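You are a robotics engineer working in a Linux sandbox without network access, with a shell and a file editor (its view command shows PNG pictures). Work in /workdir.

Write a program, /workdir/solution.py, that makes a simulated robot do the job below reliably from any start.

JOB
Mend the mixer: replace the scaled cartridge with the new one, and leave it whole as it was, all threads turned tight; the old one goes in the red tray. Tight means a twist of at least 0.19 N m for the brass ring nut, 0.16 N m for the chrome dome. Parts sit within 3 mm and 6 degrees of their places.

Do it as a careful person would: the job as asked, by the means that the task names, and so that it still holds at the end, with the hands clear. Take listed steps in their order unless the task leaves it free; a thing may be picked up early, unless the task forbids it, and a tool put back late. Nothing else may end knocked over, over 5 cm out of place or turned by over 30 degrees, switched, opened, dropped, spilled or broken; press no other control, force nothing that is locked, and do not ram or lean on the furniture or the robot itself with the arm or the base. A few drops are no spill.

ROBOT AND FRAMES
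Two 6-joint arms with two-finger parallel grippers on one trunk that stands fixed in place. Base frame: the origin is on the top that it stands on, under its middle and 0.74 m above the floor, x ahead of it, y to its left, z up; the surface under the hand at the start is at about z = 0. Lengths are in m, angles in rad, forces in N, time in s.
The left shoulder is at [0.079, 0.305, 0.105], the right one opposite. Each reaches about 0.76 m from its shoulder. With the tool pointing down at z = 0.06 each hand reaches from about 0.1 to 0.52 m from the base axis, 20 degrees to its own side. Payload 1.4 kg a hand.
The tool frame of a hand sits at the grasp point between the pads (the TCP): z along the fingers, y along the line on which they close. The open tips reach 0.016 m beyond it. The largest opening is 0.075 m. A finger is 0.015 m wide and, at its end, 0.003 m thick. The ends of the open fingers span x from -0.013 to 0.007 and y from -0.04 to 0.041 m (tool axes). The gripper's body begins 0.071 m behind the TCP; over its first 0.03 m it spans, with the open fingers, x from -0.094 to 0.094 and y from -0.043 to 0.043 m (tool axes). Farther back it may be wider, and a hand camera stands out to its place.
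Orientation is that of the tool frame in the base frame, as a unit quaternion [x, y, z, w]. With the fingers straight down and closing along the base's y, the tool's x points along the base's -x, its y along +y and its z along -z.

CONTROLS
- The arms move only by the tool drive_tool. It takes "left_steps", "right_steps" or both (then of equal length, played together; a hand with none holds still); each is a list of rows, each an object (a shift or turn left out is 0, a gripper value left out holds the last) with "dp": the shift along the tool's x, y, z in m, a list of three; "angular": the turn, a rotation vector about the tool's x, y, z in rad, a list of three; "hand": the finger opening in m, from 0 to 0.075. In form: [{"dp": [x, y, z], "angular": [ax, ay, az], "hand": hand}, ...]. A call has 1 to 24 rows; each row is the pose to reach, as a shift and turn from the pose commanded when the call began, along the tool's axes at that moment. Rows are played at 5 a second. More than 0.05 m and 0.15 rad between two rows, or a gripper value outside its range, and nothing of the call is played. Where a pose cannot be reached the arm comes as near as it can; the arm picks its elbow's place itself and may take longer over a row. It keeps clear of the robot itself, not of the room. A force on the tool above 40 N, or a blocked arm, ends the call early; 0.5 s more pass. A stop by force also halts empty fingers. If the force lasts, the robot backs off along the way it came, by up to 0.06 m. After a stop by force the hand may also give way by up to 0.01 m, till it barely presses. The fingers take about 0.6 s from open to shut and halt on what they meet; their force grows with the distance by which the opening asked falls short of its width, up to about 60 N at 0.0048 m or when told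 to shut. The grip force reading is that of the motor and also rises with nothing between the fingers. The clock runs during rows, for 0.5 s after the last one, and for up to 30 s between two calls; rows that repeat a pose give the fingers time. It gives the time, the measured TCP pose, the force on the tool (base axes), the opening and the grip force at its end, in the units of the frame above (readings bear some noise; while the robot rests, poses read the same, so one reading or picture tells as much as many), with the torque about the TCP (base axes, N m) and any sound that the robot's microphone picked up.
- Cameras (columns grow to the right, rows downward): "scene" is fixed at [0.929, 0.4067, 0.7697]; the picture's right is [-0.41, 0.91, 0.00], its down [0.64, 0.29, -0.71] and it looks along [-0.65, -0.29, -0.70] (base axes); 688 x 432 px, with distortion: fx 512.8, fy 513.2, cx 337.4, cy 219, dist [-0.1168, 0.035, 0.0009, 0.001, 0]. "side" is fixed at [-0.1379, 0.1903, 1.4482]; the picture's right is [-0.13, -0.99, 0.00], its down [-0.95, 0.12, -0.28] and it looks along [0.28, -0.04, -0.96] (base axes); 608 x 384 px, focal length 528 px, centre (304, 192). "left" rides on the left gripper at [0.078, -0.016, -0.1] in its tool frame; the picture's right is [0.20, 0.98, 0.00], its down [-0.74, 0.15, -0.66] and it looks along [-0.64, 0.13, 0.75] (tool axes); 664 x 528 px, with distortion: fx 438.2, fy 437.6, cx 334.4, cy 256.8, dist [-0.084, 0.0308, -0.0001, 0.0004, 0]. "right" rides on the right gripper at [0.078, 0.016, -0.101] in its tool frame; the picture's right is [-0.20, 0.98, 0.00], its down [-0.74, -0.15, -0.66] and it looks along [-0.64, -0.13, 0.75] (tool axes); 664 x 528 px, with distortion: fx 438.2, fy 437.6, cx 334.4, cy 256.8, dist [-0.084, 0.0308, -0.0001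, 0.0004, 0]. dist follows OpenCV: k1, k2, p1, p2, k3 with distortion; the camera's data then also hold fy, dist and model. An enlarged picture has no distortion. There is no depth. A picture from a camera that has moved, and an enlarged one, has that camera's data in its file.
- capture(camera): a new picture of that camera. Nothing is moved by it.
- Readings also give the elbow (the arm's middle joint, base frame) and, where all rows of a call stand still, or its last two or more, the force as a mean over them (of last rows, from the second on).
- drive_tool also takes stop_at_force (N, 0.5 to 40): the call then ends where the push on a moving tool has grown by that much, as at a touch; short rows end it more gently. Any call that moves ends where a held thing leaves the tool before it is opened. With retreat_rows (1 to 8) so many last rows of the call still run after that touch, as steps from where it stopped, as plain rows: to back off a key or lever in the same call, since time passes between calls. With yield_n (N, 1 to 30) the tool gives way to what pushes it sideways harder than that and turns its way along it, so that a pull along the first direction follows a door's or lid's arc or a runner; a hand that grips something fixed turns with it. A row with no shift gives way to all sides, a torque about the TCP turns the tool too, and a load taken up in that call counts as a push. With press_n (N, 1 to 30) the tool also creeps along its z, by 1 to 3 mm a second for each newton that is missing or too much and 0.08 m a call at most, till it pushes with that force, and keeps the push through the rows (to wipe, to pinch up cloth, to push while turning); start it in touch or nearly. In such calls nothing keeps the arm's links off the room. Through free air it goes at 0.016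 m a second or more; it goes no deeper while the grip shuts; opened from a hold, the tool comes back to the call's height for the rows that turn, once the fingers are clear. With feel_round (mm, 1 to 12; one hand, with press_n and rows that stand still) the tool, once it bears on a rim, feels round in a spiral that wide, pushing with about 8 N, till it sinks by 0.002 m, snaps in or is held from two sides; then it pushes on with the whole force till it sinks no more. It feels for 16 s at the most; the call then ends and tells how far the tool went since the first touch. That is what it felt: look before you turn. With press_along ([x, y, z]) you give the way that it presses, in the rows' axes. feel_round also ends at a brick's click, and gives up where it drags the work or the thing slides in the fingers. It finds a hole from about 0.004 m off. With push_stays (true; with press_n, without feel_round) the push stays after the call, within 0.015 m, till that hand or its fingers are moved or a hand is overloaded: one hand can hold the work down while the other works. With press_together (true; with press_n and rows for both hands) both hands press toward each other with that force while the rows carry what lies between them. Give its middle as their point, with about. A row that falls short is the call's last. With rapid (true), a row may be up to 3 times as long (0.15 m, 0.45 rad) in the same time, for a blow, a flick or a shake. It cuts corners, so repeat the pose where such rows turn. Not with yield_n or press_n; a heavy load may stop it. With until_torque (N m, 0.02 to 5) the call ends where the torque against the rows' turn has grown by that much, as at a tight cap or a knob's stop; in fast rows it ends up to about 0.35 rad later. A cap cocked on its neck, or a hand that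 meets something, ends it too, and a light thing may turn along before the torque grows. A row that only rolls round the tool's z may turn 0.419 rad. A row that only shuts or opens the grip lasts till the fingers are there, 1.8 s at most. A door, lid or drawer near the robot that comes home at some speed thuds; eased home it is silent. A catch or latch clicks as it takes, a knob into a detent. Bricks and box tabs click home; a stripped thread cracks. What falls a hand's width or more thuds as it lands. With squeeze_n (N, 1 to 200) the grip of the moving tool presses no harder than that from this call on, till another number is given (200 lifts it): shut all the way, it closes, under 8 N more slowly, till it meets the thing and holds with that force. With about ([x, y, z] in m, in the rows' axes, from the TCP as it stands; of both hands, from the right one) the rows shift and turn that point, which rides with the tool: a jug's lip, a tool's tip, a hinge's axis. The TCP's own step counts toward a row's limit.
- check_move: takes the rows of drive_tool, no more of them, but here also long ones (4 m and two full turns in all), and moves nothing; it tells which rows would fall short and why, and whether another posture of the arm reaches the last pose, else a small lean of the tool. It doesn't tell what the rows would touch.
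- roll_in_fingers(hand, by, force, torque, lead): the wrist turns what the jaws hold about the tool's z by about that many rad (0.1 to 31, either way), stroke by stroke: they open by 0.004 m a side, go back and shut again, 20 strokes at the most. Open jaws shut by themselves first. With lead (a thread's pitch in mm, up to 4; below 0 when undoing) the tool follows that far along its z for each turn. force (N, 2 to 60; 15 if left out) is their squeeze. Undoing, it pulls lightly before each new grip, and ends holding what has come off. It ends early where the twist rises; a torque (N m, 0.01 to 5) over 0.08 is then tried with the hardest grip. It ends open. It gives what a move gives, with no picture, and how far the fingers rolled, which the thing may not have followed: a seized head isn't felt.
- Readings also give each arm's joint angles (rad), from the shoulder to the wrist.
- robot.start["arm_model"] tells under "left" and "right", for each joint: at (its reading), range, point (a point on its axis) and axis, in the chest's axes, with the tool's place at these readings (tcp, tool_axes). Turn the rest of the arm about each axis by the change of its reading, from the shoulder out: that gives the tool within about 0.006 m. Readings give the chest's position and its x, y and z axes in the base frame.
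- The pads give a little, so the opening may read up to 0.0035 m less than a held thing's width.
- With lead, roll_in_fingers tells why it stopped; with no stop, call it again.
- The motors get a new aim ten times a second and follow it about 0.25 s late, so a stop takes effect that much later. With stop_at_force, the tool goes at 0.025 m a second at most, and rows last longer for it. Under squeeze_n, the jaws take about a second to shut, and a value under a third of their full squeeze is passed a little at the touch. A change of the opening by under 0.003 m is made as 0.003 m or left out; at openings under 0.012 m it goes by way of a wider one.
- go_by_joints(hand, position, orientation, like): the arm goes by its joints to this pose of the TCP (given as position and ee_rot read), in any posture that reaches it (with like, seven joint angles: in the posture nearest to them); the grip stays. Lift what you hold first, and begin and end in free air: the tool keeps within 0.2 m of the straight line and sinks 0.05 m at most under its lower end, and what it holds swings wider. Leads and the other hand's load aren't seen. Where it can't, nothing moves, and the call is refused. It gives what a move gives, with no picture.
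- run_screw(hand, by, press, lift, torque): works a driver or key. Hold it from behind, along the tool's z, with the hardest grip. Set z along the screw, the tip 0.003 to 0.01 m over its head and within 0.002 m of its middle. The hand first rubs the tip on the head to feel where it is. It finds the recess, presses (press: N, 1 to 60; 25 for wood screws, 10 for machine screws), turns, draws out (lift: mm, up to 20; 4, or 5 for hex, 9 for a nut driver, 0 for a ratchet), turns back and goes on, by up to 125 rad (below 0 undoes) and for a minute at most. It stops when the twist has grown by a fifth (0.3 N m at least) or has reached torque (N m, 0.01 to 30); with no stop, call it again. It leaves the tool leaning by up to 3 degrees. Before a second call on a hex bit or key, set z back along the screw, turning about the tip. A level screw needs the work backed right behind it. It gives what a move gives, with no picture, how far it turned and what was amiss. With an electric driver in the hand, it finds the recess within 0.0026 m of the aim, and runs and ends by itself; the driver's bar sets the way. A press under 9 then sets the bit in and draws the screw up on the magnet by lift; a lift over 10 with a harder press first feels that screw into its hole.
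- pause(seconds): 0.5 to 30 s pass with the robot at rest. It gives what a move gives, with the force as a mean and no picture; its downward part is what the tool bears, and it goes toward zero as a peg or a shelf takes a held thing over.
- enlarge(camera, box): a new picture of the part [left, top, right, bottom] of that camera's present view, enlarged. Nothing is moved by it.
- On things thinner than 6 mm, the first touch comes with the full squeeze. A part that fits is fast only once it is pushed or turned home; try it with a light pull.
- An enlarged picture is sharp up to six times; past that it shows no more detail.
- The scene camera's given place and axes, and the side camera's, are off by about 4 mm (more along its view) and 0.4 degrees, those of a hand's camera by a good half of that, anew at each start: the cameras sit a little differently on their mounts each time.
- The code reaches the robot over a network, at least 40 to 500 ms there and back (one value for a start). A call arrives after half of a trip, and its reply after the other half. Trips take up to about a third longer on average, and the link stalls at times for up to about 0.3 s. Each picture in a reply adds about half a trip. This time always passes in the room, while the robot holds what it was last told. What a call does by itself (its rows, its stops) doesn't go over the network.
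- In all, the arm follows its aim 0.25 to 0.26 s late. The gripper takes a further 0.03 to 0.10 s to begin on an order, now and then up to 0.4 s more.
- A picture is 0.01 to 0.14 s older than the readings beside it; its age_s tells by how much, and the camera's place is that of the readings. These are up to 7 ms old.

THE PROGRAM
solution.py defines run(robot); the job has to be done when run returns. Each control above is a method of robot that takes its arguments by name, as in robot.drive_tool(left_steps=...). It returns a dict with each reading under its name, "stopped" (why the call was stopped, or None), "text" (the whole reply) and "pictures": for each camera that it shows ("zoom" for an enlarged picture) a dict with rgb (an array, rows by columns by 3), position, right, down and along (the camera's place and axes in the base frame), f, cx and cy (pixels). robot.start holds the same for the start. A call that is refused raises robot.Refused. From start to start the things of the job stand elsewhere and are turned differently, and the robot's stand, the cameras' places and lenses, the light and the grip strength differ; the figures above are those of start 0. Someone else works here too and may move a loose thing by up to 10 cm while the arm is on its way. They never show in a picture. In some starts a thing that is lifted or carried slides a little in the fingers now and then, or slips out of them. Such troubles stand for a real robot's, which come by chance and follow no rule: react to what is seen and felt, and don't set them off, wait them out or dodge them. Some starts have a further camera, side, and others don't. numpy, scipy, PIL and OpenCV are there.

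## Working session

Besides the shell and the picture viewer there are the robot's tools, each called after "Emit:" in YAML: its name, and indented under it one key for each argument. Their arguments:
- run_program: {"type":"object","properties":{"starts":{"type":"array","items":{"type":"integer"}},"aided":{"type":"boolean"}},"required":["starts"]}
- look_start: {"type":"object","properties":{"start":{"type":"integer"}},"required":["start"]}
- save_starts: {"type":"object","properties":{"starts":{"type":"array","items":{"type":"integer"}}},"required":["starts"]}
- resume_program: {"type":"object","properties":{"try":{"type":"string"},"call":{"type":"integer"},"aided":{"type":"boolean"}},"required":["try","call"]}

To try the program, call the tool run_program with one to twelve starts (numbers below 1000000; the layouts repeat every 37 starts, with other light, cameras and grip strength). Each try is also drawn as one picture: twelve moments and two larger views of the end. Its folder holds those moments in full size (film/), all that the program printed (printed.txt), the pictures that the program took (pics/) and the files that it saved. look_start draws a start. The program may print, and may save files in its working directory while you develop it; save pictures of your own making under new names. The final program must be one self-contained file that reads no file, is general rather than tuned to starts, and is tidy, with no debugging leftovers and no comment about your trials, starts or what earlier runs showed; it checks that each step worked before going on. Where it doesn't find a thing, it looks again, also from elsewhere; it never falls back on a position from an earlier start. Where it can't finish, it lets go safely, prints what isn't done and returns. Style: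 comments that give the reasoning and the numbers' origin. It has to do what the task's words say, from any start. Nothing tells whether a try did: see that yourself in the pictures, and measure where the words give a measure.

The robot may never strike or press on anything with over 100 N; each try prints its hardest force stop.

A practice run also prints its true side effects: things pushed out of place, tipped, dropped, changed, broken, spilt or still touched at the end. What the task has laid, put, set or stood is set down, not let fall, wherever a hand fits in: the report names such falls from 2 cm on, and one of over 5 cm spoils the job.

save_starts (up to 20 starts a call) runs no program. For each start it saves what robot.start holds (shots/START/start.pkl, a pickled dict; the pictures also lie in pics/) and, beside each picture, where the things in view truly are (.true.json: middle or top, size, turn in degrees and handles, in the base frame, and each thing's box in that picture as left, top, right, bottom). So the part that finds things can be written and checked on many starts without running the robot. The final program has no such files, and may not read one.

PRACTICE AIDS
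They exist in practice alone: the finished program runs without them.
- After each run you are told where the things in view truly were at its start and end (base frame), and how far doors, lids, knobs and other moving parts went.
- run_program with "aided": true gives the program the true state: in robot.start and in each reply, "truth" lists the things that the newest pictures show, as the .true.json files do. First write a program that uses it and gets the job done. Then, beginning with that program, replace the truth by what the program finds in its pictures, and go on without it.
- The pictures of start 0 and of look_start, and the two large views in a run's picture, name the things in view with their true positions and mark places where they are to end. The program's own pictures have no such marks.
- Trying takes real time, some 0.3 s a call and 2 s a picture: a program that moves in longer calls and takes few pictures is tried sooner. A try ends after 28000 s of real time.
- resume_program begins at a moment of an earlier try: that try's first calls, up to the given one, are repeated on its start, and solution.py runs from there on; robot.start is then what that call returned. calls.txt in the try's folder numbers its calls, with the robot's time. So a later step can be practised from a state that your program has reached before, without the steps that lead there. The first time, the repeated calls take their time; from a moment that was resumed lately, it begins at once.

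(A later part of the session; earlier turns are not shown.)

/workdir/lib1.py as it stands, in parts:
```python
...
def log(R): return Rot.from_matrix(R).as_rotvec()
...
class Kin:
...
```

View /workdir/m.png

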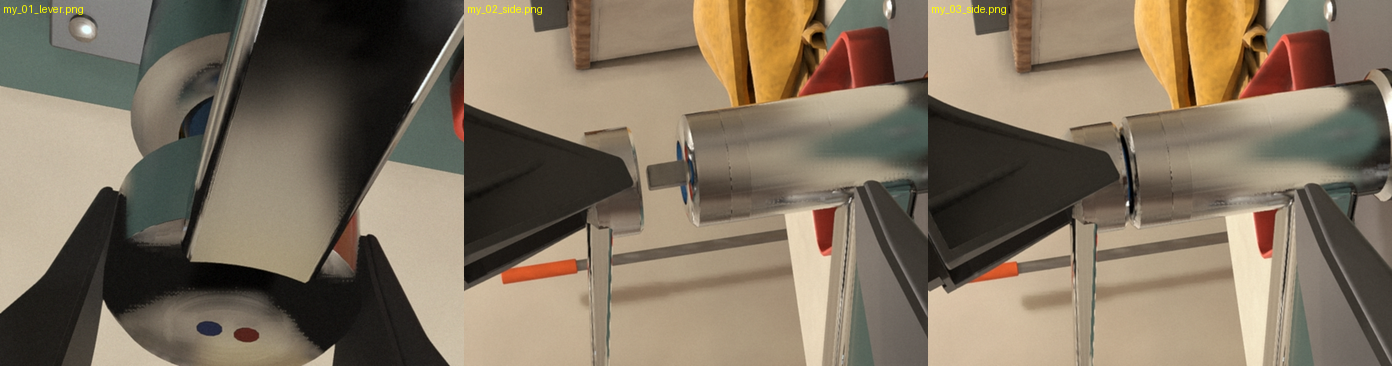

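```bash
cd /workdir; cat ana2.py; echo ------; cat ana4.py; echo -----; cat e3.py; cat mont.py
```

```text
from vis import *
import sys
from scipy.optimize import least_squares
GRIP=np.array([(0,320),(150,205),(198,152),(222,158),(220,205),(178,440),(178,450),(338,460),(345,428),(412,428),(428,235),(442,198),(468,200),(600,360),(664,450),(664,528),(0,528)],np.int32)
gm=np.zeros((528,664),np.uint8); cv2.fillPoly(gm,[GRIP],1); gm=cv2.dilate(gm,np.ones((13,13),np.uint8))
def green(v):
    im=cv2.GaussianBlur(v.rgb.astype(np.float32),(0,0),1.5)+4
    return np.log(im[...,1]/im[...,0])
def rect(c,hx,hy,z,step):
    P=[];T=[];N=[]
    for sx,sy in [(1,0),(0,1),(-1,0),(0,-1)]:
        h=hy if sx else hx
        for t in np.arange(-h+step,h-step/2,step):
            P.append([c[0]+(sx*hx if sx else t),c[1]+(sy*hy if sy else t),z]); T.append([-sy,sx,0]); N.append([sx,sy,0])
    return np.array(P),np.array(T,float),np.array(N,float)
def hidden(C,P,M):
    # body, spout, lever as chains of balls
    B=[(M[0],M[1],z,0.03) for z in np.arange(0.04,0.16,0.01)]+[(M[0]-d,M[1],z0+k*d,0.022) for z0,k in [(0.055,0.25),(0.152,0.15)] for d in np.arange(0.02,0.11,0.01)]
    B=np.array(B); d=P-C; L=np.linalg.norm(d,axis=1); d=d/L[:,None]
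    t=(B[:,:3]-C)@d.T; dist2=((B[:,:3]-C)**2).sum(1)[:,None]-t*t
    return ((dist2<B[:,3:4]**2)&(t<L)).any(0)
def edges(v,uv,n,r,sign=None):
    t=np.c_[-n[:,1],n[:,0]]; o=np.arange(-r-1,r+1.01,0.5)
    g=uv[:,None,None]+o[None,:,None,None]*n[:,None,None]+np.array([-2,-1,0,1,2])[None,None,:,None]*t[:,None,None]
    pr=v.sample(g).mean(2)
    d=np.linalg.norm(pr[:,2:]-pr[:,:-2],axis=2); o=o[1:-1]
    k=np.argmax((d*np.exp(-0.5*(o/(r*0.8))**2))[:,1:-1]*((d[:,1:-1]>=d[:,2:])&(d[:,1:-1]>=d[:,:-2])),1)+1; i=np.arange(len(k))
    a,b,c=d[i,k-1],d[i,k],d[i,k+1]
    return o[k]+0.25*np.clip((a-c)/np.minimum(a-2*b+c,-1e-6),-1,1),b
def fit(v,M,B,zp=0.022,inset=0.0,verbose=False):
    Pp,Tp,Np=rect(M,0.08,0.06,zp,0.004); Pb,Tb,Nb=rect(B,0.13-inset,0.3-inset,0.01,0.008)
    G=np.clip((green(v)-0.12)/0.08,-1,1)*(1-gm)
    Q=np.r_[Pp+Np*0.008-[0,0,0.012],Pp-Np*0.005,Pb-Nb*0.006,Pb+Nb*0.006]; S=np.r_[np.ones(len(Pp)),-np.ones(len(Pp)),np.ones(len(Pb)),-np.ones(len(Pb))]
    ok=~hidden(v.C,Q,M)&(((Q-v.C)@v.R[:,2])>0.05); Q=Q[ok]; S=S[ok]
    uv=v.project(Q); best=(-1e9,)
    G=cv2.copyMakeBorder(G.astype(np.float32),200,200,200,200,cv2.BORDER_CONSTANT,0)
    ok=v.inside(uv,-60); uv=uv[ok]; S=S[ok]
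    sh=np.array([(a,b) for a in range(-60,61,3) for b in range(-60,61,3)])
    for sc in (0.95,1,1.05):
      for a in np.radians(np.arange(-8,8.1,1.5)):
        u=sc*(uv-[v.cx,v.cy])@np.array([[np.cos(a),np.sin(a)],[-np.sin(a),np.cos(a)]])+[v.cx,v.cy]
        w=np.round(u[None]+sh[:,None]).astype(int)+200
        s=G[w[...,1],w[...,0]]@S; k=s.argmax()
        if s[k]>best[0]: best=(s[k],u+sh[k])
    Q=Q[ok]
    C0,R0=v.C.copy(),v.R.copy()
    x=least_squares(lambda x:np.r_[(v.project(Q,C0+x[:3],rod(x[3:])@R0)-best[1]).ravel()/20,x[:3]/0.02],np.zeros(6)).x
    P=np.r_[Pp,Pb];T=np.r_[Tp,Tb]; N=np.r_[Np,Nb]; isb=np.arange(len(P))>=len(Pp)
    for r in [10,7,4,3,2]:
        C,R=C0+x[:3],rod(x[3:])@R0
        uv=v.project(P,C,R); t=v.project(P+T*1e-3,C,R)-uv; t/=np.linalg.norm(t,axis=1)[:,None]+1e-9; n=np.c_[-t[:,1],t[:,0]]
        n*=np.sign(((v.project(P+N*1e-3,C,R)-uv)*n).sum(1))[:,None]
        ok=v.inside(uv,r+3)&~hidden(C,P,M)&(((P-C)@R[:,2])>0.05)
        ok[ok]=gm[uv[ok,1].astype(int),uv[ok,0].astype(int)]==0
        o,s=edges(v,uv[ok],n[ok],r); good=s>3; idx=np.where(ok)[0][good]; tgt=uv[idx]+o[good,None]*n[idx]; nn=n[idx]
        f=lambda x:np.r_[((v.project(P[idx],C0+x[:3],rod(x[3:])@R0)-tgt)*nn).sum(1),x[:3]/0.05,x[3:]/0.2]
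        rr=least_squares(f,x,loss='cauchy',f_scale=max(0.4,r/5),x_scale=[.001]*3+[.003]*3); x=rr.x
    e=rr.fun[:-6]
    return dict(C=C0+x[:3],R=rod(x[3:])@R0,x=x,P=P[idx],N=N[idx],tgt=tgt,n=nn,e=e,isb=isb[idx])
if __name__=='__main__':
    M=np.array([0.335,0.195,0]); B=np.array([0.32,0.12,0])
    for st in (12,13,14):
        D=pickle.load(open(f'runs/006_start{st}/data.pkl','rb'))[:27]; out=[]
        for i,d in enumerate(D):
            v=View(d['pic']); f=fit(v,M,B); d['fit']=f; out.append(d)
            if st==12: print(i,np.round(d['q'],2),len(f['e']),round(np.mean(np.abs(f['e'])<1),2),np.round(f['x'][:3]*1000,1),np.round(np.degrees(f['x'][3:]),2))
            im=draw(v,v.project(f['P'],f['C'],f['R'])); draw(v,f['tgt'][np.abs(f['e'])>1],f'/tmp/f{st}_{i:02d}.png',img=im,col=(255,0,0))
        pickle.dump(out,open(f'cal{st}.pkl','wb'))
------
import os; os.environ['OMP_NUM_THREADS']='1'; os.environ['OPENBLAS_NUM_THREADS']='1'
from ana3 import *
from scipy.ndimage import binary_fill_holes, label
MOUNT={12:np.array([-0.64,1.31,-0.74]),13:np.array([-0.59,1.84,1.67]),14:np.array([1.14,-1.83,-1.79])}
def gedges(v,uv,n,r):
    t=np.c_[-n[:,1],n[:,0]]; o=np.arange(-r-1,r+1.01,0.5)
    g=uv[:,None,None]+o[None,:,None,None]*n[:,None,None]+np.arange(-4,5)[None,None,:,None]*t[:,None,None]
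    pr=v.sample(g).mean(2); pr=pr[...,1]-1.25*pr[...,0]
    d=pr[:,:-2]-pr[:,2:]; o=o[1:-1]
    # first falling edge going outward
    d=np.maximum(d,0); pk=((d[:,1:-1]>=d[:,2:])&(d[:,1:-1]>=d[:,:-2])&(d[:,1:-1]>0.45*d.max(1,keepdims=True)))
    k=np.argmax(pk,1)+1; i=np.arange(len(k))
    a,b,c=d[i,k-1],d[i,k],d[i,k+1]
    return o[k]+0.25*np.clip((a-c)/np.minimum(a-2*b+c,-1e-6),-1,1),b*pk.any(1)
def patch(v,P,C,R,half,n):
    o=np.linspace(-half,half,n); X,Y=np.meshgrid(o,o)
    return v.sample(v.project(P+np.stack([X,Y,0*X],-1),C,R)),X,Y
def screw2(v,Ps,C,R):
    im,X,Y=patch(v,Ps,C,R,0.0085,69); g=np.log(im.mean(2)+5); r=np.hypot(X,Y)
    ring=(r>0.0068)&(r<0.008); A=np.c_[np.ones(ring.sum()),X[ring],Y[ring]]; co=np.linalg.lstsq(A,g[ring],rcond=None)[0]
    dev=np.minimum(np.abs(g-co[0]-co[1]*X-co[2]*Y),0.12).astype(np.float32)
    o=np.arange(-19,20)*0.00025; rr=np.hypot(*np.meshgrid(o,o)); 
    o=np.arange(-23,24)*0.00025; rr=np.hypot(*np.meshgrid(o,o)); k=((rr>0.003)&(rr<0.0045))*1.0-((rr>0.0047)&(rr<0.0057))*1.0
    s=cv2.filter2D(dev,-1,k.astype(np.float32))/(k>0).sum(); s[r>0.0028]=-1; j=np.unravel_index(s.argmax(),s.shape)
    return v.project(Ps+[X[j],Y[j],0],C,R),s[j],im
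def dot(v,P,C,R,col):
    im,X,Y=patch(v,P,C,R,0.007,57); im=im+5
    g=(im[...,0]/im[...,1] if col=='r' else im[...,2]/im[...,0]); g=np.log(g); g-=np.median(g)
    s=cv2.GaussianBlur(g,(0,0),4); j=np.unravel_index(s.argmax(),s.shape)
    if s[j]<0.3: return None
    m=(g>0.5*s[j])&(np.hypot(X-X[j],Y-Y[j])<0.0032)
    return v.project(P+[X[m].mean(),Y[m].mean(),0],C,R)
def run(st,show=True):
    D=pickle.load(open(f'cal{st}.pkl','rb')); S=pickle.load(open(f'shots/{st}/start.pkl','rb')); L=Arm(None,'left',S); K=L.K
    D=[d for i,d in enumerate(D) if i!=24]
    for d in D: d['v']=View(d['pic'])
    camp=np.mean([d['R'].T@(d['v'].C-d['p']) for d in D],0); camR=Rot.from_matrix([d['R'].T@d['v'].R for d in D]).mean().as_matrix()
    print(camp,Rot.from_matrix(camR).as_quat())
    for d in D:
        R=d['v'].R@camR.T; d['qq']=K.ik(d['v'].C-R@camp,R,d['q'])[0]; d['tau']=gravity(K,d['qq']); d['pts']=[]
    def pose(x,d,dq=0):
        p,R=K.fk(d['qq']+x[:6]+x[12:18]*d['tau']+dq)
        return p+R@(np.array([0.0784,-0.0162,-0.1012])+MOUNT[st]*1e-3+x[6:9]),R@rod(x[9:12])@camR
    sig=np.r_[[0.05]*6,[0.0003]*3,[0.004]*3,[1e-6,0.005,0.005,0.02,0.02,0.02],0.003,0.002,0.001,0.001,0.002,0.001,0.001, 0.002,0.001,0.005,0.001]
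    x=np.zeros(29)
    def geo(x,P,N,isb):
        P=P.copy(); P[~isb,2]+=x[18]; P[isb]-=N[isb]*x[19]; P[isb,:2]+=x[20:22]; return P
    def point(x,k):
        if k=='r': return M+[x[25],x[26]+0.0033+x[28],0.16+x[27]]
        if k=='b': return M+[x[25],x[26]-0.0033-x[28],0.16+x[27]]
        return M+np.r_[np.array(k)*([0.069,0.049]+x[23:25]),0.023+x[18]+x[22]]
    def one(x,d,dq=0):
        f=d['fit']; C,R=pose(x,d,dq); out=[((d['v'].project(geo(x,f['P'],f['N'],f['isb']),C,R)-f['tgt'])*f['n']).sum(1)]
        if d['pts']: out.append(3*(d['v'].project([point(x,k) for k,_ in d['pts']],C,R)-[u for _,u in d['pts']]).ravel())
        return np.concatenate(out)
    def res(x): return np.concatenate([one(x,d) for d in D]+[3*x/sig])
    Pp,Tp,Np=rect(M,0.08,0.06,0.022,0.004); Pb,Tb,Nb=rect(B,0.13,0.3,0.01,0.008)
    P0=np.r_[Pp,Pb];T=np.r_[Tp,Tb]; N=np.r_[Np,Nb]; isb=np.arange(len(P0))>=len(Pp)
    for r in [6,4,3,3,3,None]:
        rr=least_squares(res,x,loss='soft_l1',f_scale=0.7,x_scale=sig,max_nfev=12); x=rr.x
        if r is None: break
        for d in D:
            v=d['v']; C,R=pose(x,d); P=geo(x,P0,N,isb)
            uv=v.project(P,C,R); t=v.project(P+T*1e-3,C,R)-uv; t/=np.linalg.norm(t,axis=1)[:,None]+1e-9; n=np.c_[-t[:,1],t[:,0]]
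            n*=np.sign(((v.project(P+N*1e-3,C,R)-uv)*n).sum(1))[:,None]
            ok=v.inside(uv,r+3)&~hidden(C,P,M)&(((P-C)@R[:,2])>0.05)
            ok[ok]=gm[uv[ok,1].astype(int),uv[ok,0].astype(int)]==0
            o,s=edges(v,uv[ok],n[ok],r); o2,s2=gedges(v,uv[ok],n[ok],r+2); o=np.where(isb[ok],o2,o); s=np.where(isb[ok],s2,s)
            good=s>3; idx=np.where(ok)[0][good]
            d['fit']=dict(P=P0[idx],N=N[idx],isb=isb[idx],tgt=uv[idx]+o[good,None]*n[idx],n=n[idx])
            d['pts']=[]
            for k in [(1,1),(1,-1),(-1,1),(-1,-1),'r','b']:
                Ps=point(x,k); u=v.project(Ps,C,R)
                if not(v.inside(u,10) and not gm[int(u[1]),int(u[0])]): continue
                if k in ('r','b'):
                    c=dot(v,Ps,C,R,k) if C[2]>0.28 else None
                    if c is not None: d['pts'].append((k,c))
                elif not hidden(C,Ps[None],M)[0]:
                    c,s,_=screw2(v,Ps,C,R)
                    if s>9: d['pts'].append((k,c))
    print(st,'off deg',np.round(np.degrees(x[:6]),2),'cam',np.round(x[6:9]*1e3,1),np.round(np.degrees(x[9:12]),2),'compl deg/Nm',np.round(np.degrees(x[12:18]),2),'geo',np.round(x[18:]*1e3,2),'med',np.median(np.abs(rr.fun)))
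    pickle.dump((x,np.array([0.0784,-0.0162,-0.1012])+MOUNT[st]*1e-3,camR),open(f'x{st}.pkl','wb'))
    for i,d in enumerate(D if show else []):
        r=least_squares(lambda dq:np.r_[one(x,d,dq),dq/0.004],np.zeros(6),loss='soft_l1',f_scale=0.7,x_scale=0.003)
        if show: print(i,np.round(d['q'],2),np.round(d['tau'][3:5],2),np.round(np.degrees(r.x),2),np.round(np.median(np.abs(one(x,d))),2),np.round(np.median(np.abs(r.fun)),2),np.round(r.fun[len(d['fit']['P']):-6]/3,1))
if __name__=='__main__':
    run(int(sys.argv[1]),len(sys.argv)>2)
-----
def run(robot):
    L=Arm(robot,'left')
    M=np.array([t for t in robot.start['truth'] if t['name']=='chrome dome'][0]['centre']); M[2]=0.02
    data=[]
    def shot(A):
        pic=robot.capture(camera=A.side)['pictures'][A.side]
        data.append(dict(side=A.side,q=A.q,p=A.p,R=A.R,pic=pic,F=A.F,w=A.w))
    L.move(L.cp+[0,0,0.015])
    L.move(L.cp+[0,0,0.12],Ry(-0.6)@DOWN,hold=2)
    rng=np.random.default_rng(1)
    qs=[]
    while len(qs)<22:
        c=M+[rng.uniform(-0.16,0.06),rng.uniform(-0.16,0.16),rng.uniform(0.26,0.36)]
        t=M+(M-c)*[0.5,0.5,0]*rng.uniform(0,1)+rng.uniform(-0.02,0.02,3)
        b=[]
        for x in L.view(c,t):
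            Rc=x[4]@L.camR; d=Rc.T@(M-c)
            if x[3][2]>0.205 and abs(d[0]/d[2])<0.15 and d[1]/d[2]<0.02: b.append(x)
        if b: qs.append(b[rng.integers(len(b))][2])
    qs.sort(key=lambda q:q[5])
    for q in qs:
        L.joints(q,hold=2); shot(L)
    # upright beside the mixer
    P=M+[-0.0,-0.11,0]; 
    L.joints(L.K.ik(np.r_[P[:2],0.24],Ry(-0.5)@Rz(-1.5)@DOWN)[0])
    for yaw,dx,dy,z in [(1.2,0,0,0.14),(0.8,-0.03,0,0.14),(0.8,-0.03,0.01,0.10),(1.2,0,0.02,0.12),(0.4,-0.05,0.02,0.14)]:
        if yaw==1.2 and dx==0 and dy==0: L.joints(L.K.ik(np.r_[P[:2],0.24],Ry(-0.5)@Rz(yaw)@DOWN)[0])
        L.move(np.r_[P[:2]+[dx,dy],z],Rz(yaw)@DOWN,hold=2); L.show(); shot(L)
    for w in [0.06,0.045,0.03,0.015,0.0]:
        L.move(hand=w,hold=4); L.show(); shot(L)
    pickle.dump(data,open('data.pkl','wb'))
import sys
from PIL import Image, ImageDraw
def mont(files,cols,out='/workdir/m.png',scale=1.0):
    ims=[Image.open(f).convert('RGB') for f in files]
    ims=[i.resize((int(i.width*scale),int(i.height*scale)),Image.LANCZOS) for i in ims]
    w=max(i.width for i in ims); h=max(i.height for i in ims)
    rows=(len(ims)+cols-1)//cols
    im=Image.new('RGB',(w*cols,h*rows))
    for k,i in enumerate(ims):
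        im.paste(i,(w*(k%cols),h*(k//cols)))
        ImageDraw.Draw(im).text((w*(k%cols)+3,h*(k//cols)+3),files[k].split('/')[-1],fill=(255,255,0))
    im.save(out)
if __name__=='__main__':
    mont(sys.argv[3:],int(sys.argv[1]),scale=float(sys.argv[2]))
```

```bash
cd /workdir; python3 mont.py 6 0.4 $(for s in 0 3 4 5 7 9 10 11 14 16 17 19 20 22 23 24 27 29 31 32 33 34 35 36; do ls shots/$s/pics/*left.png; done); python3 - <<'E'
import pickle
S=pickle.load(open('/workdir/shots/0/start.pkl','rb')); print(S.keys()); print(S['pictures']['left'].keys()); print(S['arm_model']['left'])
E
```

```text
dict_keys(['stopped', 'text', 't', 'left_position', 'left_ee_rot', 'left_ft_force', 'left_wrist_torque', 'left_width', 'left_gripper_force', 'left_joint angles', 'left_elbow', 'right_position', 'right_ee_rot', 'right_ft_force', 'right_wrist_torque', 'right_width', 'right_gripper_force', 'right_joint angles', 'right_elbow', 'chest position', 'chest axes', 'pictures', 'arm_model'])
dict_keys(['position', 'right', 'down', 'along', 'f', 'cx', 'cy', 'fy', 'dist', 'model', 'age_s', 'rgb'])
{'at': [-0.27018, 0.05952, 0.0, 1.74114, 1.3453, 1.57272, -0.26808], 'range': [[-2.58309, 3.01942], [-1.53589, 2.05949], [0.0, 0.0], [0.03491, 3.05433], [-1.53589, 1.53589], [0.03491, 3.10669], [-2.05949, 2.05949]], 'point': [[0.06, 0.3, -0.0409], [0.0793, 0.3053, 0.0], [0.0793, 0.3053, 0.0], [0.0944, 0.3095, 0.2636], [0.3375, 0.3768, 0.2662], [0.3752, 0.3873, 0.192], [0.337, 0.3768, 0.1569]], 'axis': [[0.0, 0.0, -1.0], [-0.2669, 0.9637, 0.0], [0.0, 0.0, 0.0], [-0.2669, 0.9637, 0.0], [-0.2669, 0.9637, 0.0], [0.9637, 0.2669, -0.0044], [0.0048, -0.0007, 1.0]], 'slides': [False, False, False, False, False, False, False], 'tcp': [0.2924, 0.3768, 0.0261], 'tool_axes': [[-1.0, -0.0021, 0.0048], [-0.0021,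 1.0, 0.0007], [-0.0048, 0.0007, -1.0]]}
```

View /workdir/m.png

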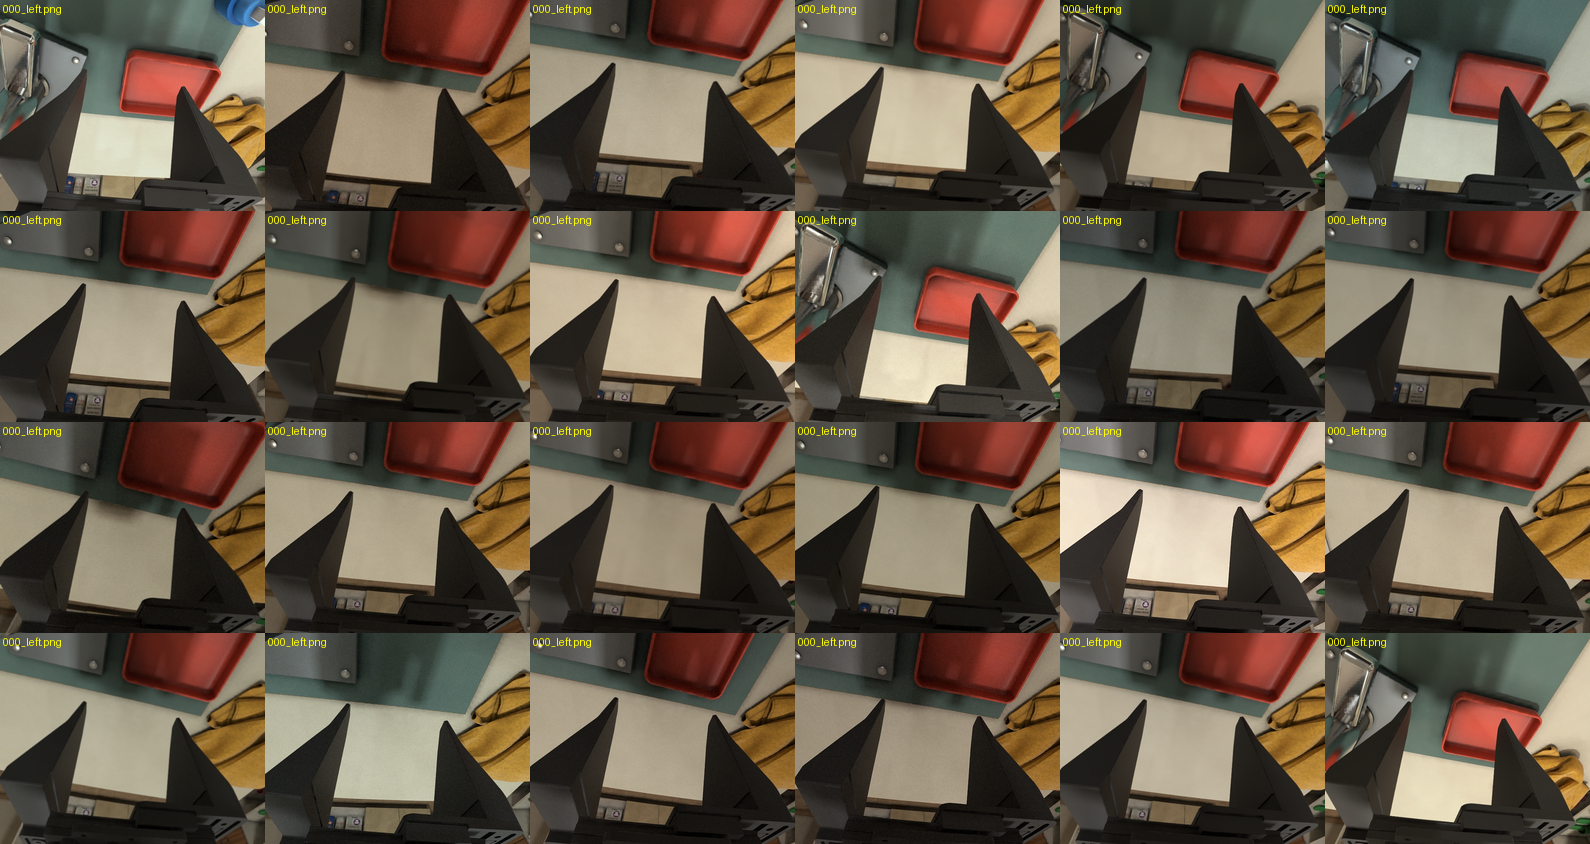

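```bash
cd /workdir; python3 - <<'E'
from lib1 import *
D=pickle.load(open('runs/006_start12/data.pkl','rb'))
for d in D[:27:2]:
    print(np.round(d['q'],2),np.round(d['p'],2),np.round(d['pic']['position'],2))
ms=[];cols=[]
for st in range(37):
    S=pickle.load(open(f'shots/{st}/start.pkl','rb')); K=Kin(S,'left'); pic=S['pictures']['left']
    Rc=np.array([pic['right'],pic['down'],pic['along']]).T
    ms.append(np.r_[K.R0.T@(np.array(pic['position'])-K.p0)*1e3,np.degrees(log(K.R0.T@Rc)),pic['f'],pic['cx'],pic['cy'],pic['dist'][0],(np.array(S['left_position'])-K.p0)*1e3])
    im=pic['rgb'].astype(float); f=np.median(im[330:420,60:150].reshape(-1,3),0); g=np.median(im[490:520,250:400].reshape(-1,3),0); t=np.median(im[280:350,250:380].reshape(-1,3),0)
    cols.append(np.r_[f,np.log(f[1]/f[0]),np.log(f[2]/f[1]),t,np.log(t[1]/t[0]),np.log(t[2]/t[1])])
ms=np.array(ms); print(ms.mean(0)); print(ms.std(0)); cols=np.array(cols); print(np.round(cols[[0,3,4,5,7,9,20,27,32]],2)); print(cols.std(0))
E
```

```text
[ 0.72 -0.16  1.73  1.38  2.12 -1.94] [0.35 0.21 0.24] [0.35 0.23 0.37]
[ 0.7  -0.26  1.76  1.49  2.05 -1.03] [0.29 0.26 0.23] [0.23 0.31 0.34]
[ 0.72 -0.29  1.87  1.4   2.1  -0.98] [0.28 0.26 0.21] [0.23 0.3  0.32]
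[-0.11 -0.21  1.73  1.46  0.87  1.  ] [0.29 0.19 0.26] [0.24 0.19 0.38]
[ 0.02 -0.19  1.69  1.47  0.99  1.14] [0.28 0.17 0.25] [0.24 0.16 0.37]
[ 0.3  -0.1   1.58  1.44  1.28  1.2 ] [0.29 0.14 0.23] [0.24 0.1  0.34]
[ 0.14 -0.12  1.66  1.44  1.04  1.3 ] [0.29 0.14 0.24] [0.26 0.13 0.37]
[-0.33 -0.82  2.39  1.04  0.72  1.46] [0.25 0.2  0.21] [0.18 0.2  0.33]
[ 0.17 -0.02  1.6   1.39  1.09  1.55] [0.33 0.14 0.23] [0.32 0.11 0.36]
[-0.01 -0.05  1.73  1.28  1.04  1.78] [0.36 0.18 0.21] [0.37 0.17 0.34]
[-0.46 -1.02  2.52  0.9   0.63  1.91] [0.26 0.22 0.23] [0.2  0.24 0.34]
[0.54 0.26 1.47 1.41 1.57 1.74] [0.34 0.09 0.14] [0.32 0.01 0.24]
[0.57 0.18 1.66 1.26 1.57 1.38] [0.31 0.09 0.12] [0.26 0.02 0.22]
[0.59 0.19 1.56 1.41 1.57 0.99] [0.28 0.11 0.14] [0.22 0.06 0.24]
[  78.0862  -16.0573 -101.3109  -34.3463  -27.9587   74.7026  438.2     334.4     256.8      -0.084    -0.0459    0.0135    0.    ]
[0.5941 0.553  0.1927 0.052  0.0564 0.0504 0.     0.     0.     0.     0.1406 0.1613 0.156 ]
[[ 47.    45.    40.    -0.04  -0.12 221.   218.   194.    -0.01  -0.12]
 [ 35.    29.    23.    -0.19  -0.23 170.   152.   125.    -0.11  -0.2 ]
 [ 34.    30.    25.    -0.13  -0.18 185.   174.   151.    -0.06  -0.14]
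 [ 42.    36.    32.    -0.15  -0.12 209.   197.   168.    -0.06  -0.16]
 [ 39.    35.    29.    -0.11  -0.19 187.   172.   146.    -0.08  -0.16]
 [ 31.    32.    29.     0.03  -0.1  189.   191.   174.     0.01  -0.09]
 [ 27.    25.    22.    -0.08  -0.13 155.   146.   123.    -0.06  -0.17]
 [ 54.    47.    42.    -0.14  -0.11 236.   222.   199.    -0.06  -0.11]
 [ 33.    33.    30.     0.    -0.1  192.   191.   168.    -0.01  -0.13]]
[ 7.3258  6.5332  5.5733  0.0521  0.0452 24.3395 27.5503 25.0262  0.0718  0.0299]
```

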